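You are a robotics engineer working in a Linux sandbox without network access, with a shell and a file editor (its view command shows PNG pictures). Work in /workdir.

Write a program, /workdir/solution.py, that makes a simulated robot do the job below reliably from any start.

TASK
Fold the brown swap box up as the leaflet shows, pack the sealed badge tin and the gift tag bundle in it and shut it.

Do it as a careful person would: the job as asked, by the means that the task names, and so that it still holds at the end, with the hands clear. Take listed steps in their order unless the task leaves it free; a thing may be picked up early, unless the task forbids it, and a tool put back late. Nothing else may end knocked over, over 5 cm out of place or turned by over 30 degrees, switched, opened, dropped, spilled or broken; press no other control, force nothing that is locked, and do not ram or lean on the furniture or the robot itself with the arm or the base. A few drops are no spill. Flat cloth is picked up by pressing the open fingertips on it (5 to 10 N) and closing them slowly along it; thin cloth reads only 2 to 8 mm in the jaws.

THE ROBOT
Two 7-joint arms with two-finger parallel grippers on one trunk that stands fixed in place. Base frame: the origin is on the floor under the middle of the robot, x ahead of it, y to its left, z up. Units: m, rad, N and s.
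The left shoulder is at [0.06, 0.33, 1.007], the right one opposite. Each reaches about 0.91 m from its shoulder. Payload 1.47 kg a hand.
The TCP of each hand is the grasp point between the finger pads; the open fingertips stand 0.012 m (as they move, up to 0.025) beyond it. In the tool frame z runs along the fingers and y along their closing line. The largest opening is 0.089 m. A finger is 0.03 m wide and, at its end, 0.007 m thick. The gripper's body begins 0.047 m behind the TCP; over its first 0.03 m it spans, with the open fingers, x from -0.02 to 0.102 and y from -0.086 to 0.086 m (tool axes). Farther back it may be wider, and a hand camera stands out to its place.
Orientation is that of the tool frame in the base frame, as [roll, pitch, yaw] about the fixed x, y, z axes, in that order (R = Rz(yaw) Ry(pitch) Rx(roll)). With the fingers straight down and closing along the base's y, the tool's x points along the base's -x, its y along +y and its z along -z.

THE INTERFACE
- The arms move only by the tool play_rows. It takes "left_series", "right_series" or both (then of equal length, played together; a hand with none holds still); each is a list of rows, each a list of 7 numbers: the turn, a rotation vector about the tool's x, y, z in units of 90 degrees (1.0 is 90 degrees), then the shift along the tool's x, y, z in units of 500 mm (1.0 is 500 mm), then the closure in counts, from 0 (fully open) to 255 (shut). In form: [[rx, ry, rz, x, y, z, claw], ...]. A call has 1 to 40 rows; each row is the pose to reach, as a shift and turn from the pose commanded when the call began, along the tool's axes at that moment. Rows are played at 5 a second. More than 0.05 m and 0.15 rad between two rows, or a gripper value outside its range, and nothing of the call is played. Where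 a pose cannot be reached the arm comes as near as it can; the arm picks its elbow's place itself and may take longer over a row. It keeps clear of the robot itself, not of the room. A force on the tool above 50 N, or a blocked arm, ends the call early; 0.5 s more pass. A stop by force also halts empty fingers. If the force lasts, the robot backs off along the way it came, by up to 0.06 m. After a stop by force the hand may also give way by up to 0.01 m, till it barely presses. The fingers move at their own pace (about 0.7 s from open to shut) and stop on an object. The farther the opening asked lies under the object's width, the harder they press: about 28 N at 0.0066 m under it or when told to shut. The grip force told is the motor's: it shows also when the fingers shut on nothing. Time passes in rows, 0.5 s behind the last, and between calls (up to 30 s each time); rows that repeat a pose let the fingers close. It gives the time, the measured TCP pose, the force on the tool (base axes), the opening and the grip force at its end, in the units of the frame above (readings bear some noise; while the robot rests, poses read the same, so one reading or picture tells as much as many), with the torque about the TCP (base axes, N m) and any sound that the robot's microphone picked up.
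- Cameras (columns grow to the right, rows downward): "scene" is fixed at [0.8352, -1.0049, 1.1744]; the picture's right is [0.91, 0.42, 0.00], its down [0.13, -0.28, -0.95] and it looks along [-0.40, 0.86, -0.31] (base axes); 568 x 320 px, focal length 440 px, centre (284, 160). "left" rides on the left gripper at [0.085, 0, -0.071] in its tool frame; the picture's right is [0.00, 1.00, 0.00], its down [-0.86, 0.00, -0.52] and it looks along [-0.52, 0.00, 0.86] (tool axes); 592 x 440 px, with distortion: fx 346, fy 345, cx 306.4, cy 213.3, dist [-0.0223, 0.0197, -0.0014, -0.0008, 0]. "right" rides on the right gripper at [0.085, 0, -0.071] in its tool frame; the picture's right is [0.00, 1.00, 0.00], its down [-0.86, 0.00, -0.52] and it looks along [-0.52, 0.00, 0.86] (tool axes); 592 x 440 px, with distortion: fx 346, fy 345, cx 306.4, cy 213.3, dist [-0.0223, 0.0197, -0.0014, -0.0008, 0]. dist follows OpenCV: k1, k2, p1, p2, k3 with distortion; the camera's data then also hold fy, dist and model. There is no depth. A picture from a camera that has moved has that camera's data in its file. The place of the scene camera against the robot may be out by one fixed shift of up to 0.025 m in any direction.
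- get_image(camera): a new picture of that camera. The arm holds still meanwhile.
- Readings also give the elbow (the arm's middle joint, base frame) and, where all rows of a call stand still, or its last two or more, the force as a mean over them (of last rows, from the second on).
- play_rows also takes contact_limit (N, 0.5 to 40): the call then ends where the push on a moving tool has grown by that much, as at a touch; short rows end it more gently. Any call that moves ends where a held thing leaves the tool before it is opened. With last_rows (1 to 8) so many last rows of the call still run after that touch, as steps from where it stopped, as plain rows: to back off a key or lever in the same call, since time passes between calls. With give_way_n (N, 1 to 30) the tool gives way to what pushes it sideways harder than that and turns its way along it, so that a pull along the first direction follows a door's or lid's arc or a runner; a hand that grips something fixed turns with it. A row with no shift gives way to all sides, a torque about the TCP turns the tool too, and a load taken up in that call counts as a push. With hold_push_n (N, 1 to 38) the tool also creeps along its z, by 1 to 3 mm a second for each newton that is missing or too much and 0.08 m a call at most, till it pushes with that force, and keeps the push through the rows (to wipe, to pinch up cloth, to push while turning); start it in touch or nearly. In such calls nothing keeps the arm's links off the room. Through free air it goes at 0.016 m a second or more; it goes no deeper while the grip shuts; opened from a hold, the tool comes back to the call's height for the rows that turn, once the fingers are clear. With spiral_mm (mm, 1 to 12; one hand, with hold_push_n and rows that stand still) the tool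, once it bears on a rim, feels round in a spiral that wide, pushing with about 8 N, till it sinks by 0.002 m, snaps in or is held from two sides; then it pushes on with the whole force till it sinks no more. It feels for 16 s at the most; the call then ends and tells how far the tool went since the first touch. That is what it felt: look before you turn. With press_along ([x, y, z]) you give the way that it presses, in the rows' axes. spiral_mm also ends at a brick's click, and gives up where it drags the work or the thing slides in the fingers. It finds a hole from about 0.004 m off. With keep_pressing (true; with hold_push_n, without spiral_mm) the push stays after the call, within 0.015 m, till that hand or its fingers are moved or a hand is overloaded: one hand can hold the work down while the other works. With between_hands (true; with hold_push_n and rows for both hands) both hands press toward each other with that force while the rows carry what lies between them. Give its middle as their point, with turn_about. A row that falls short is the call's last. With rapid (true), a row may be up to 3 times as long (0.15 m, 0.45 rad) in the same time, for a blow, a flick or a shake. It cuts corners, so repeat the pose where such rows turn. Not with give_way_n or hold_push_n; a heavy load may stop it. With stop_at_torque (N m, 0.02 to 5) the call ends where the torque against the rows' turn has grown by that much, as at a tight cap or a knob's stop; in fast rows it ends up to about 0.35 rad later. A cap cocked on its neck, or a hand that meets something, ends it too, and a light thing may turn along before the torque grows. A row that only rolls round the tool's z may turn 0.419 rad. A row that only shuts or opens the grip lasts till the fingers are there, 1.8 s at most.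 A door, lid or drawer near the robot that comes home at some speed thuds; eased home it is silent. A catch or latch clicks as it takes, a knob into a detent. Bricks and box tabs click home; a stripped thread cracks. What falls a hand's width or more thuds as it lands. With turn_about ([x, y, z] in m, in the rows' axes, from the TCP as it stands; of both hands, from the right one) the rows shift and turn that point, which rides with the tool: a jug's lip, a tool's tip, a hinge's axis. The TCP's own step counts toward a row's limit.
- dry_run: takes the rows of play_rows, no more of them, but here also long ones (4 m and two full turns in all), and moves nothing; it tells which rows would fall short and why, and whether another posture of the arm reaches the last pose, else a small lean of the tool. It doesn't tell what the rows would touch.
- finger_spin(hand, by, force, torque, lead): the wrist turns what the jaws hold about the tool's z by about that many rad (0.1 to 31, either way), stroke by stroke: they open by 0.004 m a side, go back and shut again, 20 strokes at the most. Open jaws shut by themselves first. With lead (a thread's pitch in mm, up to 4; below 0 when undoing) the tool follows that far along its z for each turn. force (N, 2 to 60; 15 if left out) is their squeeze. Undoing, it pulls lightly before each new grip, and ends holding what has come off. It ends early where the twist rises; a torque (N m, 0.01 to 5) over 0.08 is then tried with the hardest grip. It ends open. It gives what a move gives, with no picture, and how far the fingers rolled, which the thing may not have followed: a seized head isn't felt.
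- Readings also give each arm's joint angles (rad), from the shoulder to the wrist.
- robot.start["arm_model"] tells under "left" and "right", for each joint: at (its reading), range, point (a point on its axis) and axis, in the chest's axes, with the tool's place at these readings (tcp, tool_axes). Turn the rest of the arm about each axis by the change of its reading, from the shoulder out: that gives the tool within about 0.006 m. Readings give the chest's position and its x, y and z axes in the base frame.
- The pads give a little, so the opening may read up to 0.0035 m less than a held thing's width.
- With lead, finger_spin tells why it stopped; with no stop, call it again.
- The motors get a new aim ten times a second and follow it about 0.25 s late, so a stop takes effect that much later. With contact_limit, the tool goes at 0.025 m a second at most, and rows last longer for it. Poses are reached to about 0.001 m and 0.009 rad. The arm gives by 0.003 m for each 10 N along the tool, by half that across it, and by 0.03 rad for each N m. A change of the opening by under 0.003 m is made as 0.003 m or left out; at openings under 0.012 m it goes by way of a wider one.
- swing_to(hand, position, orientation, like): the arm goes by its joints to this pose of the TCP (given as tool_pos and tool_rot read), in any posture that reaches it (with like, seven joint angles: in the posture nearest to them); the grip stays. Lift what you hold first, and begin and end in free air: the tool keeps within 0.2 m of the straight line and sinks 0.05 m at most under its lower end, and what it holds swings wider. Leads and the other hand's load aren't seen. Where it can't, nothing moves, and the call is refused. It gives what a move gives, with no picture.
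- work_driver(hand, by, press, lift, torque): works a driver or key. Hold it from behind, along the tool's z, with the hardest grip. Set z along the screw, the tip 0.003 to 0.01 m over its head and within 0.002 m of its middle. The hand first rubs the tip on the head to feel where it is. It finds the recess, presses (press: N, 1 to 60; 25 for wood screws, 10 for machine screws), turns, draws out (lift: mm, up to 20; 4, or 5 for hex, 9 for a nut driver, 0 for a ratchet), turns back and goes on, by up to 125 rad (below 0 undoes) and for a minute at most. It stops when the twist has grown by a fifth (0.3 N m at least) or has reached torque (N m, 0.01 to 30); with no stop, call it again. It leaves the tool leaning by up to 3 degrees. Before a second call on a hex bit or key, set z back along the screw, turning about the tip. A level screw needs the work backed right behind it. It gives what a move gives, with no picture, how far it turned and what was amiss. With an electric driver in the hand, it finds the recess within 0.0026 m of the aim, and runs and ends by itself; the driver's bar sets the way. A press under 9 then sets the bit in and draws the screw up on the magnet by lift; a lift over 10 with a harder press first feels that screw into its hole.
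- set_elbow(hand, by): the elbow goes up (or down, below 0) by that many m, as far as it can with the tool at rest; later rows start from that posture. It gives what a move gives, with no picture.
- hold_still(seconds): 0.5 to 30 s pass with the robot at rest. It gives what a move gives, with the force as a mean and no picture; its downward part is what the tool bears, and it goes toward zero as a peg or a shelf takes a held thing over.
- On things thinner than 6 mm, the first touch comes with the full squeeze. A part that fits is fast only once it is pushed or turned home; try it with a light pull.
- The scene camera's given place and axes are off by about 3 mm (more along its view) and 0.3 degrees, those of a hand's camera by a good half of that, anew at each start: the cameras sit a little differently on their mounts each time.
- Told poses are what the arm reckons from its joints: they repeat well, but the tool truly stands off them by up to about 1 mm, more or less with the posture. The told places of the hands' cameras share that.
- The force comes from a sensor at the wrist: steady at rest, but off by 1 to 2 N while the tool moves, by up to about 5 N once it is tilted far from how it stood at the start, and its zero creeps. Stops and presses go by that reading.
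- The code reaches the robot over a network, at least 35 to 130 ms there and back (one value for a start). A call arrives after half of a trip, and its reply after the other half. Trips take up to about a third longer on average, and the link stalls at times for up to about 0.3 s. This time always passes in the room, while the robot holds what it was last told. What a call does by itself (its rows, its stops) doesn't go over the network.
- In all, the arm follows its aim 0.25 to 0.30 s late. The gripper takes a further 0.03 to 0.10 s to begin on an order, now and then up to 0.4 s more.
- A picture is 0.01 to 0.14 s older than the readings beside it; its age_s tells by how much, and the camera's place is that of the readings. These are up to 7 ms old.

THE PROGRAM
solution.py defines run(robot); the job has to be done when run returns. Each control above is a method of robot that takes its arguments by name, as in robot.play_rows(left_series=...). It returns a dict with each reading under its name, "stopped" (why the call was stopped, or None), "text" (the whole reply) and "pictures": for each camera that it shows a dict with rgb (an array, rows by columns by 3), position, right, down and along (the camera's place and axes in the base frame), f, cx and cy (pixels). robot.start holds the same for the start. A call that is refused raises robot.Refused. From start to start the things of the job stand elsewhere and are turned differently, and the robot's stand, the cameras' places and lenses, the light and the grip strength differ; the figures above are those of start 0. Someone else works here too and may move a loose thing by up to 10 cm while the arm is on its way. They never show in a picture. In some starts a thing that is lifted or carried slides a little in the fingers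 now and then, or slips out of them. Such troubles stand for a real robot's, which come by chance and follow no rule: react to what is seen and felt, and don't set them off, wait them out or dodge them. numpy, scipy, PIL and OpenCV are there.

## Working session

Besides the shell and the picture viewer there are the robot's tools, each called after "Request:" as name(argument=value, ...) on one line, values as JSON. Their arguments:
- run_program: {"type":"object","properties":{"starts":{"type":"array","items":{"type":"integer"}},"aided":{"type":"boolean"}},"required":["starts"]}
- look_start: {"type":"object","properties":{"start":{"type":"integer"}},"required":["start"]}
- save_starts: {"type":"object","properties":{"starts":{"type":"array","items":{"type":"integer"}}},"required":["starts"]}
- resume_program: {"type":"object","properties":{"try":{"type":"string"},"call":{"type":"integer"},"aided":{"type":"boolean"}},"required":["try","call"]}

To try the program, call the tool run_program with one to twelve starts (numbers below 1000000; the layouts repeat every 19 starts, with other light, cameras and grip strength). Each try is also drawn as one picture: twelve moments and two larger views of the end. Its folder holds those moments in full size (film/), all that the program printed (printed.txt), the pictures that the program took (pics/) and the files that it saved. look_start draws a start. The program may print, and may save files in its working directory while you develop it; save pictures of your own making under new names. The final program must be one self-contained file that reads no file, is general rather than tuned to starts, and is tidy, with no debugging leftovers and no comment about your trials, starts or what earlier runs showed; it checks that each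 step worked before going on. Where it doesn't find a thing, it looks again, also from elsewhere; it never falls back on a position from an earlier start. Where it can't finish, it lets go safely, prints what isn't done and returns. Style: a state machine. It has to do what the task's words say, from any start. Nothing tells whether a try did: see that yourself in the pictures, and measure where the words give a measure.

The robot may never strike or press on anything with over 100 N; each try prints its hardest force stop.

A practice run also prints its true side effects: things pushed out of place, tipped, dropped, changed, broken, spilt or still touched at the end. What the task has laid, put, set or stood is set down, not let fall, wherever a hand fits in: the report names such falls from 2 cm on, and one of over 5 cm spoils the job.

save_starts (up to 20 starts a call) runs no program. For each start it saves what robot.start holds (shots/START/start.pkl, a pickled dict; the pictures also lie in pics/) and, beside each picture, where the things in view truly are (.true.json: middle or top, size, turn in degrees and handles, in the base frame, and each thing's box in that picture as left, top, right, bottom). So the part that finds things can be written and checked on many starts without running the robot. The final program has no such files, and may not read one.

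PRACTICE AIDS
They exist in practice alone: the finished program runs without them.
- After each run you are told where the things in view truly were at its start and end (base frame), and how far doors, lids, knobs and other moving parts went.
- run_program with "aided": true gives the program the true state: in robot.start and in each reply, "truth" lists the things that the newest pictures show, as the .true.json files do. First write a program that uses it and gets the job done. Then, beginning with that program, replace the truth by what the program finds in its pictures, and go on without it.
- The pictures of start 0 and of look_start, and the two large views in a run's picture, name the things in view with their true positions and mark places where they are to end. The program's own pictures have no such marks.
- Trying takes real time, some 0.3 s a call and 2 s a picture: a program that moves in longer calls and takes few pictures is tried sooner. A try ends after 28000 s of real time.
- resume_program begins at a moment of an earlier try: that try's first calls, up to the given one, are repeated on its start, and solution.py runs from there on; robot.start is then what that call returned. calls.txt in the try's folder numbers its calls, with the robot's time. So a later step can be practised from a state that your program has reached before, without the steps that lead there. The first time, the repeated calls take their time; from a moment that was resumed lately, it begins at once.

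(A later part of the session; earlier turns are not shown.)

```bash
cd /workdir/dev; cat src/p2*.py src/p3*.py
```

```text
# ---------------------------------------------------------------- pictures

class View:
    """One picture of a hand camera, straightened and sorted by colour."""

    def __init__(self, hand, picture):
        self.hand = hand
        self.eye = np.array(picture["position"], float)
        self.axes = np.column_stack([picture[k] for k in ("right", "down", "along")])
        self.focal = np.array([picture["f"], picture.get("fy", picture["f"])], float)
        self.centre = np.array([picture["cx"], picture["cy"]], float)
        K = np.array([[self.focal[0], 0, self.centre[0]], [0, self.focal[1], self.centre[1]], [0, 0, 1]])
        dist = np.array(picture.get("dist", [0] * 5), float)
        rgb = cv2.undistort(np.asarray(picture["rgb"], np.float32), K, dist)
        self.shape = rgb.shape[:2]
        self.log = np.log(cv2.GaussianBlur(rgb, (0, 0), 0.7) + 4)
        light, red, yellow = self.log[..., 1], -np.diff(self.log)[..., 0], -np.diff(self.log)[..., 1]
        white = (light > np.percentile(light, 98) - 0.5) & (yellow < 0.36) & (red < 0.48) & (red > 0.1)
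        if white.sum() < 500:
            raise Trouble("the picture shows no table")
        light, red, yellow = (c - np.median(c[white]) for c in (light, red, yellow))
        self.light = light
        self.blue = (red < -0.3) & (yellow < -0.25) & (light > -2.2)
        self.red = (red - yellow > 0.4) & (red > 0.45) & (light > -1.5)
        rusty = np.clip((red - 0.3 * yellow - 0.145) / 0.06, 0, 1)
        self.card = np.clip(yellow / 0.26, 0, 1) * (1 - rusty)
        self.rusty = (rusty > 0.5) & (yellow > 0.13) & ~self.red
        self.pale = (yellow < 0.12) & (np.abs(red) < 0.25) & (light > -0.75)
        dark = (light < -0.75) & (yellow < 0.15) | (light < -1.7)
        self.hidden = grown(shrunk(dark, 1), 4) | grown(self.blue | self.red, 3)

    def hide(self, chain):
        """Disregard what lies behind a chain of balls: the other arm."""
        chain = np.linspace(chain[:-1], chain[1:], 6).reshape(-1, 4)
        pixels, depth = self.project(chain[:, :3], np.zeros(6))
        mask = self.hidden.astype(np.uint8)
        for at, far, radius in zip(pixels, depth, chain[:, 3]):
            if far > 0.06:
                cv2.circle(mask, tuple(at.astype(int).tolist()), int((radius + 0.006) / far * self.focal[0]), 1, -1)
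        self.hidden = mask > 0

    def project(self, points, error):
        """Pixels and depths of points, given the error of the camera's mount (mm and degrees)."""
        local = ((points - self.eye) @ self.axes - error[:3] / 1000) @ turn(error[3:], 1.0)
        depth = local[..., 2]
        return local[..., :2] / np.maximum(depth, 0.02)[..., None] * self.focal + self.centre, depth

    def on_plane(self, pixels, error, z):
        """The points at height z that these pixels show."""
        rays = np.c_[(pixels - self.centre) / self.focal, np.ones(len(pixels))] @ turn(error[3:], 1.0).T @ self.axes.T
        eye = self.eye + self.axes @ error[:3] / 1000
        return eye + rays * (z - eye[2]) / np.minimum(rays[:, 2:], -1e-3)

    def sample(self, image, pixels, outside=0.0):
        order = 0 if image.dtype == bool else 1
        return ndimage.map_coordinates(image, [pixels[..., 1], pixels[..., 0]], order=order, cval=outside)


def disc(radius):
    return cv2.getStructuringElement(cv2.MORPH_ELLIPSE, (2 * radius + 1,) * 2)


def grown(mask, radius):
    return cv2.dilate(mask.astype(np.uint8), disc(radius)) > 0


def shrunk(mask, radius):
    return cv2.erode(mask.astype(np.uint8), disc(radius)) > 0


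def paint(shape, panels):
    """The silhouette of panels, each given by the pixels of its two faces' corners."""
    mask = np.zeros(shape, np.uint8)
    for corners in panels:
        low, high = np.split(np.round(np.clip(corners, -1e4, 1e4) * 16).astype(np.int32), 2)
        rims = np.stack([low, np.roll(low, 1, 0), np.roll(high, 1, 0), high], 1)
        for polygon in (low, high, *rims):
            cv2.fillPoly(mask, [polygon], 1, shift=4)
    return mask


class Eyes:
    """Finds the box in pictures by fitting its silhouette."""

    BLUR_SHIFT = 0.2

    def __init__(self):
        self.error = {hand: np.zeros(6) for hand in HANDS}

    def pixels(self, view, points):
        return view.project(points, self.error[view.hand])[0]

    def seen(self, view, image, points, outside=0.0):
        return view.sample(image, self.pixels(view, points), outside)

    def silhouette(self, view, box, scale=1.0):
        shape = tuple(round(n * scale) for n in view.shape)
        return paint(shape, [(self.pixels(view, box.to_base(c)) + 0.5) * scale - 0.5 for c in box.folded(CORNERS)])

    def search(self, views, box, reach, yaws):
        """The best place for the box, folded as it is, within reach of where it was thought to be."""
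        cell, half = 0.004, 85
        n = round(reach / cell)
        steps = np.arange(-n - half, n + half + 1) * cell
        plane = box.origin + steps[None, :, None] * X + steps[:, None, None] * Y
        evidence = [self.seen(v, np.where(v.hidden, 0, 2 * v.card - 1), plane).astype(np.float32) for v in views]
        best = (-np.inf,)
        for yaw in yaws:
            score = 0
            panels = [box.but({"yaw": yaw}).to_base(c) for c in box.folded(CORNERS)]
            for view, image in zip(views, evidence):
                rays = [(c - view.eye) / np.maximum(view.eye[2] - c[:, 2:], 0.05) for c in panels]
                cast = [view.eye + r * (view.eye[2] - box["z"]) - box.origin for r in rays]
                shape = paint((2 * half + 1,) * 2, [c[:, :2] / cell + half for c in cast]) > 0
                score = score + cv2.matchTemplate(image, (2 * shape - grown(shape, 3)).astype(np.float32), cv2.TM_CCORR)
            _, value, _, (i, j) = cv2.minMaxLoc(score)
            best = max(best, (value, box["x"] + (i - n) * cell, box["y"] + (j - n) * cell, yaw))
        return box.but(dict(zip(("x", "y", "yaw"), best[1:])))

    def scan(self, views, box, name, angles):
        """The angle of one crease at which the silhouette covers the card best."""
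        small = [cv2.resize(np.where(v.hidden, 0, 2 * v.card - 1), None, fx=0.5, fy=0.5, interpolation=cv2.INTER_AREA)
                 for v in views]
        scores = [sum((self.silhouette(v, box.but({name: a}), 0.5) * e).sum() for v, e in zip(views, small))
                  - 0.3 * abs(a - box[name]) for a in angles]
        return box.but({name: float(angles[np.argmax(scores)])})

    def agreement(self, view, box):
        """The share of the box's silhouette, near its outline, where the picture shows card."""
        shape = self.silhouette(view, box) > 0
        band = shrunk(shape, 6) & ~shrunk(shape, 40) & ~view.hidden
        return (view.card[band] > 0.4).mean() if band.sum() > 2000 else 1.0

    def edges(self, view, box, reach):
        """Silhouette points that show: their index, outward normal, and how far out the card's edge lies."""
        at = self.pixels(view, box.cloud())
        normal = unit(self.pixels(view, box.cloud(EDGE_AHEAD)) - at)[:, ::-1] * [1, -1]
        fine = self.silhouette(view, box, 3) > 0
        index, at, normal = np.tile(np.arange(len(at)), 2), np.vstack([at, at]), np.vstack([normal, -normal])
        keep = np.ones(len(at), bool)
        for out, wanted in ((-1.5, True), (0.7, False), (2, False), (4, False)):
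            keep &= view.sample(fine, (at + normal * out) * 3 + 1) == wanted
        for out in (-3, 0, 3):
            keep &= ~view.sample(view.hidden, at + normal * out, True)
        index, at, normal = index[keep], at[keep], normal[keep]
        steps = np.arange(-reach - 2, reach + 2.1, 0.5)
        line = at[:, None] + normal[:, None] * steps[:, None]
        profile = view.sample(view.card, line)
        drop = -ndimage.gaussian_filter1d(profile, 2.0, axis=1, order=1, mode="nearest") * 6
        drop[view.sample(view.hidden, line, True)] = 0
        peak = 3 + np.argmax((drop * (1 - 0.4 * np.abs(steps) / reach))[:, 3:-3], axis=1)
        a, b, c = (drop[np.arange(len(at)), peak + k] for k in (-1, 0, 1))
        offset = steps[peak] + np.clip(0.25 * (a - c) / np.minimum(a - 2 * b + c, -1e-6), -0.5, 0.5) - self.BLUR_SHIFT
        return index, normal, np.where(b > 0.35, offset, np.nan)

    def fit(self, views, box, slack, calibrate=False):
        """Refine the quantities named in slack, each expected within its slack of its value.

        Returns the box, the share of its outline that matches, and each quantity's uncertainty.
        """
        names = list(slack)
        hands = HANDS if calibrate else ()
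        sigma = np.array([slack[n] for n in names] + [2, 2, 3, 0.25, 0.25, 0.25] * len(hands), float)
        prior = np.concatenate([[box[n] for n in names], *[np.zeros(6) for _ in hands]])
        value = np.concatenate([prior[:len(names)], *[self.error[h] for h in hands]])

        def unpack(values):
            errors = dict(zip(hands, values[len(names):].reshape(-1, 6)))
            return box.but(dict(zip(names, values))), {**self.error, **errors}

        def outline(values, found):
            guess, errors = unpack(values)
            cloud = guess.cloud()
            return np.concatenate([dot(v.project(cloud[i], errors[v.hand])[0], normal)
                                   for v, (i, normal, _) in zip(views, found)])

        for reach in (16, 12, 8, 5, 3, 3):
            guess, self.error = unpack(value)
            found = [self.edges(v, guess, reach) for v in views]
            miss = np.concatenate([f[2] for f in found])
            here = outline(value, found)
            J = np.column_stack([(outline(value + d, found) - here) * 100 for d in np.diag(sigma / 100)])
            step = np.zeros(len(value))
            for _ in range(6):
                left = np.nan_to_num(miss - J @ step, nan=1e3)
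                weight = 0.4 / (1 + (left / (reach / 3)) ** 2) ** 2
                H = J.T @ (J * weight[:, None]) + np.eye(len(value))
                step = np.linalg.solve(H, J.T @ (weight * np.nan_to_num(miss)) + (prior - value) / sigma)
            value = value + step * sigma
        guess, self.error = unpack(value)
        match = (np.abs(left) < 1.5).sum() / max(len(left), 60)
        return guess, match, dict(zip(names, sigma * np.sqrt(np.diag(np.linalg.inv(H)))))


# ---------------------------------------------------------------- the table and what stands on it

Kind = namedtuple("Kind", "colour colour_height width length height")
KINDS = {"tags": Kind("red", 16, 48, 80, 17), "tin": Kind("blue", 13, 54, 54, 17)}


class Thing(namedtuple("Thing", "kind origin yaw")):
    """The tin or the tags. Its frame stands under its middle, with x across its width."""

    @property
    def axes(self):
        return turn(Z, self.yaw)

    @property
    def balls(self):
        spec = KINDS[self.kind]
        half = self.axes[:, 1] * (spec.length - spec.width) / 2000
        return np.c_[self.origin + np.outer([-1, 0, 1], half) + 0.004 * Z, np.full(3, spec.width / 2000 + 0.003)]

    def gap(self, points):
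        """How far the nearest of these points is from it, seen from above."""
        return (norm((points[..., None, :] - self.balls[:, :3])[..., :2]) - self.balls[:, 3]).min((-1, -2))


def spot_thing(eyes, views, kind, floor_z=TABLE_Z):
    """The tin or the tags, known by colour and size; None if no picture shows the whole of it."""
    spec, cell = KINDS[kind], 0.001
    top = floor_z + spec.colour_height / 1000
    sightings = []
    for view in views:
        mask = getattr(view, spec.colour)
        blobs, _ = ndimage.label(grown(mask, 1))
        found = []
        for label, region in enumerate(ndimage.find_objects(blobs), 1):
            rows, columns = np.nonzero(mask[region] & (blobs[region] == label))
            if len(rows) >= 20:
                pixels = np.c_[columns + region[1].start, rows + region[0].start]
                found.append(view.on_plane(pixels, eyes.error[view.hand], top)[:, :2] / cell)
        # The band round the tags cuts their colour in two, so pairs of patches are tried as well.
        for patches in [*itertools.combinations(found, 1), *itertools.combinations(found, 2)]:
            if norm(patches[0][0] - patches[-1][0]) > 2 * spec.length:
                continue
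            points = np.vstack(patches).astype(np.float32)
            middle, sides, angle = cv2.minAreaRect(points)
            origin = np.array([middle[0] * cell, middle[1] * cell, floor_z])
            distance = norm(origin - view.eye)
            misfit = abs(min(sides) - spec.width) + abs(max(sides) - spec.length)
            covered = len(points) * (distance / view.focal[0] / cell) ** 2 / (spec.width * spec.length)
            if misfit < 20 and covered > 0.25 and distance < 1.1:
                yaw = angle + (90 if sides[0] > sides[1] else 0)
                sightings.append((misfit + 40 * distance, Thing(kind, origin, yaw)))
    if not sightings:
        return None
    support = [sum(norm(a.origin - b.origin) < 0.02 for _, b in sightings) for _, a in sightings]
    return min(zip(support, sightings), key=lambda s: s[1][0] - 10 * s[0])[1][1]


class Room:
    """Where the table is bare, and how far any point is from what stands on it."""

    CELL = 0.008
    CORNER = np.array([0.1, -1.0, TABLE_Z])
    SIZE = (130, 210, 50)

    def __init__(self, eyes, views, box, things):
        cells = self.CORNER + np.indices((*self.SIZE[:2], 1))[:, :, :, 0].transpose(1, 2, 0) * self.CELL
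        table = floor = np.zeros(self.SIZE[:2], bool)
        ahead = cells[..., 0] > 0.2
        clear = []
        for view in views:
            bare, wood = self.bare_pixels(eyes, view, box)
            table = table | eyes.seen(view, bare, cells) & ahead
            floor = floor | eyes.seen(view, wood, cells)
            clear.append(bare | wood)
        for thing in things:
            table |= norm((cells - thing.origin)[..., :2]) < KINDS[thing.kind].length / 2000 + 0.015
        hull = cv2.convexHull(np.argwhere(table)[:, ::-1].astype(np.int32))
        self.table = cv2.fillConvexPoly(np.zeros(table.shape, np.uint8), hull, 1) > 0
        standing = ~table & ~grown(floor, 1) & ahead & (self.table | (cells[..., 0] > 0.5))
        standing = grown(shrunk(standing, 1), 1)
        column = cells[standing][:, None] + Z * self.CELL * np.arange(self.SIZE[2])[:, None]
        empty = np.any([eyes.seen(view, mask, column) for view, mask in zip(views, clear)], axis=0)
        layers = np.zeros(table.shape)
        layers[standing] = (np.cumsum(empty, axis=1) < 2).sum(1)
        layers = ndimage.grey_closing(layers, footprint=disc(5))
        solid = np.arange(self.SIZE[2]) < layers[..., None]
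        self.height = layers * self.CELL
        self.distance = (ndimage.distance_transform_edt(~solid) - ndimage.distance_transform_edt(solid)) * self.CELL
        self.inset = (ndimage.distance_transform_edt(self.table) - ndimage.distance_transform_edt(~self.table)) * self.CELL

    @staticmethod
    def bare_pixels(eyes, view, box):
        """The even table top that joins on to the blank, with the blank; and the wooden floor."""
        slope = np.hypot(*np.gradient(view.light))
        even = view.pale & (slope < max(0.018, 3.5 * np.median(slope[view.pale])))
        blank = grown(eyes.silhouette(view, box), 2) & ~view.hidden
        parts, _ = ndimage.label(shrunk(even, 5))
        contact = np.bincount(parts[grown(blank, 12)], minlength=1)
        joined = np.isin(parts, np.nonzero(contact[1:] > 0.15 * contact[1:].sum())[0] + 1)
        return grown(joined, 7) | blank, grown(shrunk(grown(view.rusty, 1), 6), 6)

    def lookup(self, field, points):
        index = ((points - self.CORNER) / self.CELL)[..., :field.ndim]
        return ndimage.map_coordinates(field, np.moveaxis(index, -1, 0), order=1, mode="nearest")

    def clearance(self, points):
        return self.lookup(self.distance, points) + np.maximum(0, points[..., 2] - TABLE_Z - self.SIZE[2] * self.CELL)

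    def on_table(self, points):
        """How far inside the table's edge points lie."""
        return self.lookup(self.inset, points)
```

```bash
cd /workdir/dev; cat src/p4*.py src/p5*.py
```

```text
# ---------------------------------------------------------------- the arms

Pose = namedtuple("Pose", "p R width")
SHOULDER = {"left": np.array([0.06, 0.33, 1.007]), "right": np.array([0.06, -0.33, 1.007])}
UPPER_ARM, FOREARM, WRIST_OFFSET, HAND_LENGTH = 0.2977, 0.3512, 0.076, 0.247
OPEN = 88.7


def other(hand):
    return HANDS[hand == "left"]


def tip_length(width):
    """How far the fingertips stand beyond the TCP, in m."""
    return np.sqrt(0.055 ** 2 - (0.035465 - (OPEN - width) / 2000) ** 2) - 0.030039


def lean(toward, angle):
    """The direction of the fingers when the wrist leans that way from upright."""
    return -Z * cosd(angle) - toward * sind(angle)


def hand_at(tip, fingers, closing, camera, width=0.0, pad=0):
    """The pose with the fingertips' middle at tip, or one pad's tip (-1 or 1 along closing)."""
    z = unit(fingers)
    y = unit(across(closing, z))
    R = np.column_stack([np.cross(y, z), y, z])
    p = (np.asarray(tip) - y * pad * width / 2) / 1000 - z * tip_length(width)
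    return Pose(p, R if R[:, 0] @ camera >= 0 else R * [-1, -1, 1], width)


def camera_at(eye, target, down):
    """The pose from which the hand's camera shows target clear of the fingers."""
    sight = unit(target - eye)
    down = unit(across(down, sight))
    R = np.column_stack([np.cross(down, sight), down, sight]) @ turn(X, -9)
    R = R @ np.array([[0, 1, 0], [-0.8552, 0, -0.5182], [-0.5182, 0, 0.8552]])
    return Pose(eye / 1000 - R @ [0.085, 0, -0.071], R, OPEN)


def shifted(pose, by):
    return pose._replace(p=pose.p + np.asarray(by) / 1000)


def in_base(frame, pose):
    return Pose(frame.origin + frame.axes @ pose.p, frame.axes @ pose.R, pose.width)


def halfway(hand, a, b):
    """An easy pose between two others, high up on an arc about the shoulder."""
    spokes = across(np.array([a.p, b.p]) - SHOULDER[hand], Z)
    ahead = unit(unit(spokes).sum(0))
    tip = across(SHOULDER[hand], Z) + ahead * np.clip(norm(spokes).mean(), 0.35, 0.5) + Z * max(a.p[2], b.p[2], 1.02)
    return hand_at(tip * 1000, -Z, np.cross(Z, ahead), ahead, a.width)


def posture(hand, p, R):
    """Elbow-up joint angles (degrees) for many poses, with the wrist's and the elbow's places."""
    z = R[..., 2]
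    root = p - HAND_LENGTH * z - SHOULDER[hand]
    forearm = unit(root - 0.25 * Z)
    for _ in range(4):
        out = unit(across(forearm, z))
        wrist = root - WRIST_OFFSET * out
        ahead = unit(wrist * [1, 1, 0])
        span = norm(wrist)
        pitch = np.degrees(np.arctan2(norm(wrist[..., :2]), wrist[..., 2]))
        upper, lower = (np.degrees(np.arccos(np.clip((a * a + span ** 2 - b * b) / (2 * a * span), -1, 1)))
                        for a, b in ((UPPER_ARM, FOREARM), (FOREARM, UPPER_ARM)))
        slope = (pitch + lower + 12.75)[..., None]
        forearm = ahead * sind(slope) + Z * cosd(slope)

    def angle(a, b, about):
        return np.degrees(np.arctan2(dot(np.cross(a, b), about), dot(a, b)))

    bend = unit(np.cross(forearm, z))
    joints = np.stack([angle(ahead, X, Z), pitch - upper - 10.16, 0 * span, upper + lower + 22.91,
                       angle(bend, np.cross(Z, ahead), forearm), angle(forearm, z, bend),
                       angle(R[..., 0], out, z)], -1)
    joints[..., ::2] *= np.sign(SHOULDER[hand][1])
    rise = (pitch - upper)[..., None]
    elbow = UPPER_ARM * (ahead * sind(rise) + Z * cosd(rise))
    return joints, wrist + SHOULDER[hand], elbow + SHOULDER[hand]


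BALL_RADII = np.array([14, 14, 16, 16, 18, 18, 28, 28, 24, 20, 40, 40, 44, 48, 60, 50, 52, 55, 65, 60, 65]) / 1000
FINGER_BALLS = 6


def balls(hand, p, R, width):
    """Centres of the balls that stand for fingers, camera, gripper and arm, with the arm's joint angles."""
    joints, wrist, elbow = posture(hand, p, R)
    local = []
    for w in width:
        tip = tip_length(w) * 1000
        pairs = [(w / 2 + 6, tip - 10), (w / 2 + 8, tip - 35), (36 + 0.37 * w, tip - 66), (26, -70)]
        local.append([(0, s * y, z) for y, z in pairs for s in (-1, 1)]
                     + [(92, 0, -83), (55, 0, -110), (0, -18, -115), (0, 18, -115), (0, 0, -165), (0, 0, -225)])
    gripper = p[..., None, :] + np.array(local) / 1000 @ np.swapaxes(R, -1, -2)
    arm = [*np.linspace(wrist, elbow, 5), (elbow + SHOULDER[hand]) / 2, 0 * elbow + SHOULDER[hand]]
    return np.concatenate([gripper, np.stack(arm, -2)], -2), joints, wrist


def arm_balls(hand, poses):
    """The balls of one arm at each of these poses, as x, y, z and radius."""
    centres = balls(hand, *(np.array(values) for values in zip(*poses)))[0]
    return np.concatenate([centres, np.broadcast_to(BALL_RADII[:, None], (*centres.shape[:2], 1))], -1)


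def arms_gap(a, b):
    """The least distance between two arms, given the centres of their balls."""
    squares = dot(a, a)[..., None] + dot(b, b)[..., None, :] - 2 * a @ np.swapaxes(b, -1, -2)
    return (np.sqrt(np.abs(squares)) - BALL_RADII - BALL_RADII[:, None]).min((-1, -2))


class Rig:
    """Moves the hands through poses of the base frame and keeps their last readings."""

    def __init__(self, robot):
        self.robot = robot
        self.reply = robot.start
        self.clicks = 0
        self.aim = {hand: self.pose(hand) for hand in HANDS}

    def pose(self, hand):
        R = Rotation.from_euler("xyz", self.reply[hand + "_tool_rot"]).as_matrix()
        return Pose(np.array(self.reply[hand + "_tool_pos"]), R, self.reply[hand + "_width"] * 1000)

    def force(self, hand):
        return np.array(self.reply[hand + "_wrist_force"])

    def sync(self, hand):
        self.aim[hand] = self.pose(hand)._replace(width=self.aim[hand].width)

    def call(self, control, **arguments):
        try:
            reply = getattr(self.robot, control)(**arguments)
        except self.robot.Refused as refusal:
            raise OutOfReach(f"{control} was refused: {refusal}") from None
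        self.clicks += sum(line.count("click") for line in reply["text"].splitlines() if "heard" in line)
        return reply

    def view(self, hand):
        view = View(hand, self.call("get_image", camera=hand)["pictures"][hand])
        view.hide(arm_balls(other(hand), [self.pose(other(hand))])[0])
        return view

    def swing(self, hand, pose):
        self.reply = self.call("swing_to", hand=hand, position=pose.p.tolist(),
                               orientation=Rotation.from_matrix(pose.R).as_euler("xyz").tolist(),
                               like=np.radians(posture(hand, pose.p, pose.R)[0]).tolist())
        self.sync(hand)
        if self.reply["stopped"]:
            raise Trouble(self.reply["stopped"])

    def rows(self, paths, step, spin):
        """Paths of equal length cut into rows of at most step mm and spin degrees."""
        rows, last = [], {hand: self.aim[hand] for hand in paths}
        for poses in zip(*paths.values()):
            goal = dict(zip(paths, poses))
            twist = {h: rotvec(last[h].R.T @ goal[h].R) for h in paths}
            size = max(max(norm(goal[h].p - last[h].p) * 1000 / step, np.degrees(norm(twist[h])) / spin) for h in paths)
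            count = max(1, int(np.ceil(size - 1e-6)))
            for t in np.arange(1, count + 1) / count:
                rows.append({h: Pose(a.p + (goal[h].p - a.p) * t, a.R @ Rotation.from_rotvec(twist[h] * t).as_matrix(),
                                     a.width + (goal[h].width - a.width) * t) for h, a in last.items()})
            last = goal
        return rows

    def series(self, hand, rows):
        p, R, _ = self.aim[hand]
        return [[*(rotvec(R.T @ row[hand].R) / (np.pi / 2)).tolist(), *((row[hand].p - p) @ R / 0.5).tolist(),
                 float(np.clip(255 * (1 - row[hand].width / OPEN), 0, 255))] for row in rows]

    def play(self, paths, step=30, spin=7.5, carrying=False, along=None, **options):
        """Play paths, by hand. Returns True if a touch that was asked for ended them."""
        rows, slips = self.rows(paths, step, spin), 0
        while rows:
            if along is not None:
                options["press_along"] = (along @ self.aim[next(iter(paths))].R).tolist()
            self.reply = self.call("play_rows", **{h + "_series": self.series(h, rows[:40]) for h in paths}, **options)
            stopped = self.reply["stopped"] or ""
            short = [line for line in self.reply["text"].splitlines() if "out of reach" in line]
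            row = re.search(r"in row (\d+)", stopped)
            done = min(int(row[1]) if row else 40, 40, len(rows))
            self.aim.update(rows[done - 1])
            if stopped or short:
                for hand in paths:
                    self.sync(hand)
            if "as much as was asked" in stopped and not short:
                return True
            if "left the tool" in stopped and not carrying and slips < 4:
                slips += 1
                rows = self.rows({h: [r[h] for r in rows[done - 1:]] for h in paths}, step * 1.01, spin * 1.01)
            elif stopped:
                raise Trouble(stopped)
            elif short and max(map(float, re.findall(r"short by ([\d.]+) m", short[0])), default=1) > 0.003:
                raise OutOfReach(short[0])
            else:
                rows = rows[done:]
        return False

    def go(self, hand, *poses, **options):
        return self.play({hand: poses}, **options)

    def grip(self, hand, width, **options):
        self.go(hand, self.aim[hand]._replace(width=width), **options)
        return self.pose(hand).width

    def push(self, hand, force, along, poses, **options):
        """Follow poses while pushing with a steady force."""
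        self.go(hand, *poses, hold_push_n=force, along=along, **options)
        self.sync(hand)

    def press(self, hand, force, rows=8, along=-Z, **options):
        self.push(hand, force, along, [self.aim[hand]] * rows, **options)

    def unload(self, hand, by):
        """Back off from a push; only in free air does the hand stand where it was told."""
        self.sync(hand)
        self.go(hand, shifted(self.aim[hand], by))
        self.sync(hand)


# ---------------------------------------------------------------- choosing how and where to work

PLACE = ("x", "y", "yaw")
MOVE_COST = 4
ARMS_APART = 0.035
BASE = Box(z=0.0)


class Way:
    """One way for one hand to do a piece of work, as named legs of poses.

    A plan is a Way, a list of plans of which one is to be chosen, or a tuple of plans that are all needed.
    """

    partner = None

    def __init__(self, hand, legs, bias=0.0, **facts):
        self.hand, self.legs, self.bias = hand, legs, bias
        self.__dict__.update(facts)
        poses = [pose for leg in legs.values() for pose in leg]
        keys = [poses[i] for i in np.unique(np.linspace(0, len(poses) - 1, 14).round().astype(int))]
        self.p, self.R, self.width = (np.array(values) for values in zip(*keys))

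    def balls(self, origins, axes, keys=slice(None)):
        return balls(self.hand, origins[:, None] + self.p[keys] @ np.swapaxes(axes, 1, 2), axes[:, None] @ self.R[keys],
                     self.width[keys])


def beside(partner, plan):
    """The plan, done while the other hand stays at the end of its way."""
    if not isinstance(plan, Way):
        return type(plan)(beside(partner, part) for part in plan)
    way = copy.copy(plan)
    way.partner = partner
    return way


def held(holds, *work):
    return [(hold, *beside(hold, work)) for hold in holds]


def excess(value, limit, scale):
    return (np.maximum(value - limit, 0) / scale) ** 2


class Planner:
    """Rates plans by how hard they are on the arm and how near they come to anything. Below 5 is at ease."""

    def __init__(self, room):
        self.room = room

    def strains(self, way, origins, axes, obstacles):
        """What speaks against a way in each of many frames. obstacles are balls, as rows of x, y, z, radius."""
        centres, joints, wrist = way.balls(origins, axes)
        span = norm(wrist - SHOULDER[way.hand])
        rolls = np.abs(np.unwrap(joints[..., 4::2], period=360, axis=1))
        terms = {"reach": excess(span, 0.62, 0.01) + excess(span, 0.643, 0.001) + excess(joints[..., 3], 165, 5),
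                 "wrist": excess(-joints[..., 5], -22, 7) + excess(joints[..., 5], 160, 7),
                 "roll": excess(rolls, 155, 7) + excess(rolls, 172, 2),
                 "table": excess(BALL_RADII + TABLE_Z - centres[..., 2], -0.008, 0.004)[..., FINGER_BALLS:],
                 "trunk": excess(BALL_RADII + 0.2 - centres[..., 0], 0, 0.01) * (centres[..., 2] < 0.9)}
        if way.partner:
            gap = arms_gap(centres, way.partner.balls(origins, axes, slice(-1, None))[0])
            terms["arms"] = excess(-gap, -ARMS_APART, 0.005)
        if self.room:
            terms["room"] = excess(np.minimum(BALL_RADII - self.room.clearance(centres), 0.03), -0.015, 0.007)
        if len(obstacles):
            gap = (norm(centres[..., None, :] - obstacles[:, :3]) - obstacles[:, 3]).min(-1) - BALL_RADII
            terms["obstacles"] = excess(-gap, -0.01, 0.005)
        return {name: term.reshape(len(origins), -1).max(1) for name, term in terms.items()}

    def cost(self, plan, origins, axes, obstacles=()):
        if isinstance(plan, Way):
            return plan.bias + sum(self.strains(plan, origins, axes, obstacles).values())
        costs = [self.cost(part, origins, axes, obstacles) for part in plan]
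        return np.min(costs, 0) if isinstance(plan, list) else np.sum(costs, 0)

    def choose(self, plan, frame, obstacles=()):
        """The cost of a plan in one frame, and the plan with its choices made."""
        if isinstance(plan, Way):
            return self.cost(plan, frame.origin[None], frame.axes[None], obstacles)[0], plan
        parts = [self.choose(part, frame, obstacles) for part in plan]
        if isinstance(plan, list):
            return min(parts, key=lambda part: part[0])
        return sum(part[0] for part in parts), tuple(part[1] for part in parts)

    def standing_cost(self, box, origins, axes, support):
        """The cost of the box itself standing in each frame, with these points of it over the table."""
        def placed(points):
            return origins[:, None] + points / 1000 @ np.swapaxes(axes, 1, 2)

        return (excess(-self.room.clearance(placed(self.outline(box))).min(1), -0.022, 0.006)
                + excess(-self.room.on_table(placed(support)).min(1), -0.015, 0.005))

    def place(self, box, plans, support, things, heading, shunned):
        """A better place for the box, for the first of these plans and if it can for the rest; None if it may stay."""
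        grid = np.mgrid[0.3:0.72:0.015, -0.5:0.25:0.015, heading - 56:heading + 57:7].reshape(3, -1).T
        places = np.vstack([[box["x"], box["y"], box["yaw"]], grid])
        origins, axes = np.c_[places[:, :2], np.full(len(places), box["z"])], turn(Z, places[:, 2])

        def distance(other_box):
            return 15 * norm(origins - other_box.origin) + np.abs(wrap(places[:, 2] - other_box["yaw"])) / 25

        total = self.standing_cost(box, origins, axes, support) + sum(20 * (distance(b) < 0.6) for b in shunned)
        stay = total[0] + excess(abs(wrap(box["yaw"] - heading)), 60, 4) + self.choose(plans[0], box)[0]
        if stay < MOVE_COST:
            return None
        total += distance(box)
        alive = 1 + np.argsort(total[1:])[:2500]
        total[alive] += self.cost(plans[0], origins[alive], axes[alive])
        now = total - distance(box)
        alive = alive[now[alive] < stay - MOVE_COST / 2]
        if not len(alive):
            return None
        alive = alive[np.argsort(total[alive])[:400]]
        for k, plan in enumerate(plans[1:6]):
            total[alive] += 0.4 * 0.85 ** k * np.minimum(self.cost(plan, origins[alive], axes[alive]), 10)
        outline = self.outline(box)
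        start = min(self.room.clearance(box.to_base(outline)).min(), 0.012)
        for i in alive:
            swept = np.vstack([b.to_base(outline) for b in between(box, box.but(dict(zip(PLACE, places[i]))))])
            total[i] += excess(-self.room.clearance(swept).min(), -start, 0.004)
            total[i] += sum(1.5 * (thing.gap(swept) < 0.03) for thing in things)
        return box.but(dict(zip(PLACE, places[alive[np.argmin(total[alive])]])))

    @staticmethod
    def outline(box):
        points = np.vstack(box.folded(EDGE_POINTS))[::7]
        return np.c_[points[:, :2], np.maximum(points[:, 2], 20)]


def between(a, b, count=8):
    """The box on its way from one place to another."""
    change = {"x": b["x"] - a["x"], "y": b["y"] - a["y"], "yaw": wrap(b["yaw"] - a["yaw"])}
    return [a.but({k: a[k] + t * change[k] for k in PLACE}) for t in np.linspace(0, 1, count + 1)]
```

```bash
cd /workdir/dev; cat src/p6*.py
```

```text
# ---------------------------------------------------------------- the folding moves, in the box frame

SIDES = (-1, 1)
FRONT, BACK = -1, 1
HALF, WALL, RIM_Y, RIM_Z, LID_LENGTH = 76.5, 43.1, -73, 46.5, 143


def flank(hinge, outward, camera):
    """Poses in the upright plane across a crease: q is (outward, up) from the crease; pad -1 is the outer one."""
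    def at(q, tilt, width=0, pad=0):
        return hand_at(hinge + outward * q[0] + Z * q[1], lean(outward, tilt), -outward, camera, width, pad)
    return at


def card_point(start, angle, along):
    """The point on a panel's outer face, in the plane across its crease."""
    return start + along * polar(angle) + THICK / 2 * polar(angle - 90)


CREASE = np.array([0, THICK / 2])


def rim_end(front, rim):
    return CREASE + WALL * polar(front) + 6.9 * polar(front + rim)


def hold_plan(hand, end, y=35, tilt=42):
    """Pin the floor down with shut fingers, leaning away toward one end."""
    return [Way(hand, {name: [hand_at((0, end * y, z), lean(end * Y, tilt), Y, s * X)]
                       for name, z in (("over", 12), ("down", -2))}) for s in SIDES]


def edge_legs(at, length):
    """Set the outer pad down beside a panel's edge, to lift the edge by friction."""
    return {name: [at(q, 4.5, 60, -1)] for name, q in
            (("beside", (length + 8, 8)), ("touch", (length + 8, -5)), ("lifted", length * polar(50)))}


def side_way(hand, s, end, ramp):
    """Lift a side's edge, then get a finger under it and sweep it well past upright."""
    at, length = flank(s * HALF * X + end * 15 * Y, s * X, end * Y), 43.5

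    def under(angle):
        tilt, overlap = np.interp(angle, [45, 90], [ramp, 3]), np.interp(angle, [12, 30, 60], [5, 7, 9])
        q = (card_point(CREASE, angle, length) - overlap * polar(90 - tilt) if angle + tilt < 90
             else card_point(CREASE, angle, length - overlap))
        return at((q[0], max(q[1], 3 + 6 * sind(tilt))), tilt, 60, -1)

    return Way(hand, {**edge_legs(at, length),
                      "enter": [shifted(under(12), s * 8 * X + up * Z) for up in (20, 0)] + [under(12)],
                      "sweep": [under(a) for a in (*np.linspace(17, 138, 24), 148, 158, 158)],
                      "return": [under(a) for a in range(135, 60, -10)] + [shifted(under(65), s * 5 * X + 30 * Z)]},
               bias=(25 - ramp) / 10, outward=s * X, length=length)


def side_plan(hands, box, s):
    return [held(hold_plan(hands[-end], -end), [side_way(hands[end], s, end, ramp) for ramp in (25, 15)])
            for end in (FRONT, BACK)]


def ear_way(hand, s, end, side, fingers, bias):
    """Sweep an ear inward with shut fingers."""
    up, inward = s * X * cosd(side) + Z * sind(side), Z * cosd(side) - s * X * sind(side)
    root = np.array([s * HALF, end * 73.2, THICK / 2]) + 34 * up
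    radius, top = (32, 155) if end == FRONT else (29, 160)
    R = hand_at(root, fingers, X, end * Y).R

    def at(angle):
        away = unit((end * Y * sind(angle) - inward * cosd(angle)) * [1, 1, 0])
        offset = THICK / 2 + 16 * abs(away @ R[:, 0]) + 12.5 * abs(away @ R[:, 1])
        touch = root + radius * (end * Y * cosd(angle) + inward * sind(angle))
        return hand_at(touch + away * offset + fingers * 14, fingers, X, end * Y)

    return Way(hand, {"enter": [shifted(at(-20), 40 * Z), at(-20)],
                      "sweep": [at(a) for a in (*np.linspace(-13, top, 24), 120, 100, 80, 65)],
                      "leave": [shifted(at(65), 50 * Z)]}, bias)


def ear_plan(hand, box, s, end):
    side = box[sided("side", s)] if box[sided("side", s)] > 45 else 68
    leans = [(-Z, 0), (lean(end * Y, 12), 1), (lean(X, 10), 1), (lean(-X, 10), 1)]
    return [ear_way(hand, s, end, side, fingers, bias) for fingers, bias in leans]


def ears_plan(hands, box, end):
    return held(hold_plan(hands[-end], -end, 25, 36), *(ear_plan(hands[end], box, s, end) for s in SIDES))


def front_way(hand, camera):
    """Lift the inner wall's edge, take hold of it and swing the front wall up by it."""
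    at = flank(-HALF * Y, -Y, camera)

    def grip(front, roll, width=0):
        start = rim_end(front, np.interp(roll, [0, 60, 150], [0, 10, 12]))
        q = card_point(start, front + roll, 19)
        return at(q, 90 - front - roll, max(width, 3), -1)._replace(width=width)

    opened = grip(50, 30)._replace(width=50)
    return Way(hand, {**edge_legs(flank(-121 * Y, -Y, camera), 45),
                      "enter": [at(q, tilt, 30, -1) for q, tilt in
                                (((100, 26), 30), ((100, 6), 30), ((80, 6), 30), ((72, 12), 28))] + [grip(5, 58, 30)],
                      "grip": [grip(5, 58, w) for w in (20, 10, 0)],
                      "swing": [grip(a, np.interp(a, [5, 45, 92], [58, 50, 15])) for a in np.linspace(10, 92, 9)]
                      + [grip(80, 20), grip(65, 25), grip(50, 30)],
                      "leave": [opened, shifted(opened, -50 * opened.R[:, 2])]}, outward=-Y, length=45)


def front_plan(hands, box):
    return held(hold_plan(hands[BACK], BACK, 30, 35), [front_way(hands[FRONT], s * X) for s in SIDES])


def upright_way(hand, box):
    """Press both back ears down by their tips, first one and then the other, which holds the sides upright."""
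    def ear(s, side, above=0):
        return np.array([s * (HALF + 34 * cosd(side) - 41 * sind(side) - 3), 0,
                         THICK / 2 + 34 * sind(side) + 41 * cosd(side) + above])

    def at(left, right, y):
        closing, width = unit(right - left), min(norm(right - left), OPEN)
        return hand_at(right - closing * width / 2 + y * Y, across(lean(Y, 8), closing), closing, Y, width)

    left, right = (np.clip(box[sided("side", s)], 60, 76) for s in SIDES)
    return Way(hand, {"over": [at(ear(-1, left, 18), ear(1, right, 9), 84)],
                      "down": [at(ear(-1, left, 11), ear(1, right), 84), at(ear(-1, left, 6), ear(1, 83), 81),
                               at(ear(-1, left), ear(1, 83), 81), at(ear(-1, 78), ear(1, 86), 77),
                               at(ear(-1, 91), ear(1, 91), 73)]})


def rim_way(hand, camera):
    """Push the front wall upright and bend its rim over the ears."""
    plane = flank(-HALF * Y, -Y, camera)

    def at(front, rim, angle, tilt, beyond=0):
        q = card_point(rim_end(front, rim), angle, 9)
        return plane(q - 6 * polar(180 - tilt) + beyond * polar(270 - tilt), tilt)

    return Way(hand, {
        "enter": [shifted(at(25, 0, 55, 50), 50 * Z - 20 * Y), at(25, 0, 55, 50)],
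        "raise": [at(*a) for a in ((45, 0, 75, 50), (60, 0, 92, 48), (75, 2, 110, 45), (90, 4, 128, 40))],
        "bend": [at(*a) for a in ((92, 8, 150, 30, 1), (92, 20, 155, 25, 3), (92, 40, 160, 20, 4),
                                  (92, 60, 170, 10, 4), (92, 80, 180, 0, 4), *[(92, 90, 180, 0, 6)] * 3)],
        "leave": [at(*a) for a in ((90, 50, 160, 20, -2), (80, 40, 140, 30, -4), (60, 35, 120, 35, -6),
                                   (40, 35, 100, 40, -15))]})


def roll_way(hand, s, camera):
    """Roll the inner wall over with the inner finger, until the two walls lie between the pads."""
    plane = flank(-HALF * Y + s * 48 * X, -Y, camera)

    def at(front, angle):
        q = card_point(rim_end(front, np.interp(angle - front, [40, 70, 90, 130], [24, 45, 55, 62])), angle, 27)
        if angle < 165:
            return plane(q - 6 * np.clip((135 - angle) / 15, 0, 1) * polar(135), 45, 42, 1)
        gap = np.array([2, np.interp(angle, [175, 220], [31, 29])]) - q
        return plane(q, np.degrees(np.arctan2(-gap[1], gap[0])), norm(gap), 1)

    return Way(hand, {
        "enter": [shifted(at(35, 80), 40 * Z), at(35, 80)],
        "roll": [at(*a) for a in ((55, 105), (72, 125), (88, 145), (91, 160), (91, 175), (91, 190), (91, 205), (91, 220))],
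        "pinch": [plane((1.5, z), 0, width, -1) for width, z in ((20, 25), (13.5, 22), (10.2, 21))]})


def tab_way(hand, s, rearward):
    """Press the rim down beside the other hand, so that the tabs enter their slots."""
    toward, tilt = s * X * cosd(rearward) + Y * sind(rearward), 30 + rearward / 7

    def at(y, z):
        return hand_at([s * 54, y, z + 6 * sind(tilt)] - 5 * toward, lean(toward, tilt), toward, Y)

    return Way(hand, {"over": [at(30, 95), at(RIM_Y, 75), at(RIM_Y, 54)], "down": [at(RIM_Y, 44)]})


def seat_plan(hand):
    return [Way(hand, {"over": [hand_at((0, RIM_Y, 56), -Z, X, end * Y)],
                       "down": [hand_at((0, RIM_Y, 42), -Z, X, end * Y)]}) for end in (FRONT, BACK)]


def lock_plan(hands, box):
    upright = upright_way(hands[BACK], box)
    rolls = [(s, roll_way(hands[FRONT], s, camera * X)) for s in SIDES for camera in SIDES]
    return (upright, beside(upright, [rim_way(hands[FRONT], s * X) for s in SIDES]),
            [(beside(upright, roll), beside(roll, [tab_way(hands[BACK], -s, a) for a in (0, 35, 60)])) for s, roll in rolls],
            seat_plan(hands[FRONT]))


def grip_ways(hand, foot, outward, angle, thick):
    """Take hold of a standing wall from above."""
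    up = outward * cosd(angle) + Z * sind(angle)
    ways = []
    for s in SIDES:
        poses = [hand_at(foot + up * high, -up, outward, s * np.cross(Z, outward), width)
                 for high, width in ((62, 56), (16, 56), (14, thick))]
        ways.append(Way(hand, {"enter": poses[:2], "grip": poses[2:]}, thick=thick))
    return ways


def wall_grip_plan(hand):
    return grip_ways(hand, RIM_Y * Y, -Y, 90, 9)


def slide_ways(box, goal):
    """Slide the box by any wall that stands. The leg 'slide' is in the base frame."""
    grips = []
    for hand in HANDS:
        for s in SIDES:
            side = box[sided("side", s)]
            for angle in (side, 88) if side > 50 else ():
                grips += grip_ways(hand, s * HALF * X + Z * THICK / 2, s * X, angle, 3)
        if box["inner"] > 80:
            grips += wall_grip_plan(hand)
    return [Way(grip.hand, {"slide": [in_base(b, grip.legs["grip"][0]._replace(width=0)) for b in between(box, goal)]},
                grip=grip) for grip in grips]


def lid_frame(back, lid=0):
    """The middle of the lid's hinge, the direction along the lid, and its inward normal."""
    return (np.r_[0, CREASE + WALL * polar(back)] + HALF * Y, np.r_[0, polar(back + lid)],
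            np.r_[0, polar(back + lid + 90)])


def back_way(hand, s, rearward):
    """With the box tipped forward, get a finger under a wing and swing the back wall up."""
    def at(x, back, behind):
        _, along, inward = lid_frame(back)
        return hand_at([s * x, HALF, THICK / 2] + along * 100 - inward * behind, lean(toward, 45), np.cross(Z, toward), Z)

    toward = s * X * cosd(rearward) + Y * sind(rearward)
    return Way(hand, {"enter": [at(135, 18, 12), at(92, 18, 16)],
                      "take": [at(92, a, 16) for a in (19, 21, 23, 25)],
                      "swing": [at(92, a, np.interp(a, [30, 90], [16, 8])) for a in (*range(30, 101, 5), 100, 100)],
                      "leave": [at(92, a, 16) for a in (85, 70, 55, 40, 30)] + [at(140, 30, 16)]},
               bias=rearward / 10)


def back_plan(hands, box):
    return held(wall_grip_plan(hands[FRONT]), [back_way(hands[BACK], s, a) for s in SIDES for a in (0, 20, 35)])


def lid_at_rest(box):
    return (box["back"], box["lid"]) if box["back"] > 15 else (38, 8)


def twist_way(hand, s, rest, camera):
    """Grip a wing along its crease and twist it past upright."""
    def at(back, angle, width=0, u=108, tool=None):
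        hinge, along, inward = lid_frame(back)
        _, axis, normal = lid_frame(back if tool is None else tool)
        tip = hinge + s * 72 * X + along * u + 30 * (s * X * cosd(angle) + inward * sind(angle))
        return hand_at(tip, -axis, normal * cosd(angle) - s * X * sind(angle),
                       camera * (s * X * cosd(angle) + normal * sind(angle)), width)

    return Way(hand, {"enter": [at(rest, 0, 80, 170, 60), at(rest, 0, 80, 108, 60)],
                      "grip": [at(55, 0, 40, 108, 63), at(68, 0, 12), at(68, 0)],
                      "twist": [at(68, a) for a in (*np.linspace(10, 118, 11), 118, 90, 75, 60)] + [at(55, 58), at(rest, 58)],
                      "leave": [at(rest, 58, 30), at(rest, 58, 30, 200)]})


def squeeze_way(hand, s, rest, camera):
    """Pinch a wing flat onto the lid between the fingertips' corners."""
    def at(back, lid, behind, angle, gap=0, out=0):
        hinge, along, inward = lid_frame(back, lid)
        root = hinge + s * 72 * X + along * 100
        rear = root - s * X * behind - inward * THICK / 2
        q = card_point(np.zeros(2), angle, 28) + gap * polar(angle - 90)
        fore = root + s * X * q[0] + inward * q[1]
        closing = unit(fore - rear)
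        fingers = unit(across(-along * cosd(20) - s * X * sind(20), closing))
        aside = s * np.cross(fingers, closing)
        aside *= np.sign(aside @ (s * X))
        return hand_at((rear + fore) / 2 + 16 * aside - fingers * out, fingers, closing, camera * aside, norm(fore - rear))

    low = rest[0] - 8, rest[1] - 4
    return Way(hand, {
        "enter": [at(*low, 12, 55, 14, 75), at(*low, 12, 55, 14), at(48, 10, 12, 55, 14)],
        "fold": [at(48, 10, *a) for a in ((14, 58), (20, 75), (27, 95), (28, 115), (28, 135), (28, 155), (28, 170))],
        "grip": [at(48, 10, 28, 179)._replace(width=0)],
        "leave": [at(48, 10, 28, a, 2) for a in (165, 140, 115, 90)]
        + [at(48, 10, 28, 80, 8), at(*low, 28, 80, 10), at(*low, 28, 80, 10, 80)]})


def wing_plan(hands, box, s):
    back, lid = lid_at_rest(box)
    return held(wall_grip_plan(hands[FRONT]), [twist_way(hands[BACK], s, back + 0.7 * lid, c) for c in SIDES],
                [squeeze_way(hands[BACK], s, (back, lid), c) for c in SIDES])


def flap_way(hand, rest, camera):
    """Grip the flap and bend it only so far that it stays springy: its spring is what holds the lid shut."""
    def at(t, angle, width=0, out=0):
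        hinge, along, inward = lid_frame(*(np.array(rest) * (1 - t) + np.array([25, 0]) * t))
        flap = along * cosd(angle) + inward * sind(angle)
        return hand_at(hinge + along * LID_LENGTH + flap * (15 + out), -flap, np.cross(X, flap), camera, width)

    return Way(hand, {"enter": [at(0, 0, 80, 50), at(0, 0, 80)], "grip": [at(0, 0)],
                      "twist": [at(t, 100 * t) for t in np.linspace(0.1, 1, 10)]
                      + [at(t, 50 + 50 * t) for t in np.linspace(1, 0, 6)],
                      "leave": [at(0, 50, 30), at(0, 50, 30, 40)]})


def flap_plan(hands, box):
    return held(wall_grip_plan(hands[FRONT]), [flap_way(hands[BACK], lid_at_rest(box), s * X) for s in SIDES])


def rim_hold_plan(hand):
    """Steady the box by its rim, leaning clear of the closing lid."""
    fingers = lean(-Y, 45)
    tip = np.array([0, RIM_Y, RIM_Z]) + 6 * np.cross(X, fingers)
    return [Way(hand, {name: [hand_at(tip + Z * up, fingers, Y, s * X)] for name, up in (("over", 8), ("down", -5))})
            for s in SIDES]


def lid_way(hand, rest, camera):
    """Bring the lid over with shut fingers from behind."""
    def at(back, lid, u, tilt, gap=0):
        hinge, along, inward = lid_frame(back, lid)
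        fingers = lean(Y, tilt)
        closing = np.cross(fingers, X)
        corner = 6 * closing * np.clip(closing @ inward / 0.25, -1, 1)
        return hand_at(hinge + along * u - inward * (THICK / 2 + gap) - corner, fingers, closing, camera)

    back, lid = rest
    return Way(hand, {
        "enter": [at(back - 12, lid, 135, 58, 14)],
        "raise": [at(*a) for a in ((back - 12, lid, 135, 58), (back, lid + 1, 128, 55), (55, 14, 120, 55),
                                   (74, 16, 105, 55), (85, 20, 80, 55), (90, 30, 55, 52))],
        "lower": [at(90, a, 50, tilt) for a, tilt in ((45, 48), (58, 44), (68, 40), (68, 40))],
        "tuck": [at(90, a, 50, 38) for a in (73, 77, 81, 85, 85)],
        "shut": [at(90, a, 50, 35) for a in (90, 93, 96, 96)],
        "leave": [at(90, 90, 50, 35, gap) for gap in (8, 60)]})


def blade_way(hand):
    """Push the flap back behind the front wall with the side of the shut fingers."""
    fingers = lean(-Y, 10)

    def at(y, z):
        return hand_at(np.array([0, y, z]) - 16 * np.cross(X, fingers), fingers, X, -Y)

    return Way(hand, {"enter": [at(-110, 62)],
                      "push": [at(*a) for a in ((-88, 61), (-80, 57), (-72, 55), (-66, 54), (-61, 54), (-61, 54))],
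                      "leave": [at(-100, 60)]})


def shut_plan(hands, box):
    blade = blade_way(hands[FRONT])
    return (rim_hold_plan(hands[FRONT]), beside(blade, [lid_way(hands[BACK], lid_at_rest(box), s * X) for s in SIDES]),
            blade)


def drag_ways(hand, box, goal):
    """Slide the flat blank along under the shut fingers. These poses are in the base frame."""
    spots = [(0, y) for y in range(-150, 251, 50)] + [(x, y) for x in (-100, 100) for y in (-90, 0, 90)]
    stages = between(box, goal)
    ways = []
    for spot, tilt, roll in itertools.product(spots, (0, 18, 32), (0, -70, 70)):
        toward = unit(stages[4].to_box(SHOULDER[hand]) * [1, 1, 0] - [*spot, 0])
        camera = turn(Z, roll) @ -toward
        pose = hand_at([*spot, THICK + 15 * sind(tilt)], lean(toward, tilt), np.cross(Z, camera), camera)
        ways.append(Way(hand, {"slide": [in_base(b, pose) for b in stages]}, tilt / 12 + abs(roll) / 70, spot=np.array(spot)))
    return ways


def view_ways(hand, target, azimuth, down, distance=380, tilt=26):
    """Poses that look at a point from about this direction, with about this direction downward in the picture."""
    ways = []
    for aside, flatter, roll in itertools.product((0, -20, 20, -45, 45), (0, -13), range(0, 360, 30)):
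        toward = np.r_[polar(azimuth + aside), 0]
        eye = target + distance * (toward * sind(tilt + flatter) + Z * cosd(tilt + flatter))
        lower = turn(Z, roll) @ down
        ways.append(Way(hand, {"view": [camera_at(eye, target, lower)]},
                        (aside / 25) ** 2 + abs(flatter) / 10 + 2 * sind(roll) ** 2 + 1.5 * (1 - lower @ toward)))
    return ways


def park_ways(hand):
    side = np.sign(SHOULDER[hand][1])
    return [Way(hand, {"park": [hand_at((x, side * y, 1040), -Z, Y, X, OPEN)]}, bias)
            for x, y, bias in ((270, 560, 0), (200, 620, 1), (330, 450, 2))]


# ---------------------------------------------------------------- carrying the tin and the tags

SLOTS = {"tags": (28, 0, 0), "tin": (-31, 2, 90)}


def grasp_way(hand, kind, tilt):
    """Take a thing across its width, in its own frame. The hand leans so that both pads stay level."""
    tip = Y * 8 * sind(tilt) + Z * (5 + 15 * abs(sind(tilt)))
    pose = hand_at(tip, lean(-Y, tilt), X, Y, KINDS[kind].width)
    wide = pose._replace(width=OPEN - 4)
    return Way(hand, {"over": [shifted(wide, 75 * Z)], "down": [wide]}, abs(tilt) / 15, grasp=pose, tilt=tilt)


def slots(kind, box, s):
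    x, y, yaw = SLOTS[kind]
    return [Thing(kind, box.to_base([s * x, y, THICK]), box["yaw"] + yaw + half) for half in (0, 180)]


def box_balls(box):
    cloud = box.cloud()[::3]
    cloud = cloud[cloud[:, 2] > TABLE_Z + 0.008]
    return np.c_[cloud, np.zeros(len(cloud))]


def carry_ways(way, start, goal, box, room):
    """Paths from one place to another that keep the thing level and just clear of what it passes."""
    cloud, ways = box.cloud(), []
    t = np.linspace(0, 1, 13)[:, None]
    middle, aside = (start.origin + goal.origin) / 2, np.cross(Z, unit(goal.origin - start.origin))
    twist = wrap(goal.yaw - start.yaw)
    for bulge, spin in itertools.product(np.arange(-0.6, 0.61, 0.1), (twist, twist - 360 * np.sign(twist))):
        path = (1 - t) ** 2 * start.origin + 2 * t * (1 - t) * (middle + aside * bulge) + t ** 2 * goal.origin
        under = np.where(norm((path[:, None] - cloud)[..., :2]) < 0.08, cloud[:, 2], 0).max(1)
        path[:, 2] = ndimage.maximum_filter1d(np.maximum(under + 0.012, TABLE_Z + 0.028), 3)
        poses = [in_base(Thing(start.kind, p, start.yaw + spin * k), way.grasp) for p, k in zip(path, t[:, 0])]
        bias = ((path[:, 2].max() - TABLE_Z) / 0.04 + abs(bulge) / 0.15 + abs(spin) / 180
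                + excess(-room.clearance(path[2:-2]).min(), -0.06, 0.008) + excess(-room.on_table(path).min(), -0.02, 0.01))
        ways.append(Way(way.hand, {"carry": poses}, bias, heights=path[:, 2]))
    return ways
```

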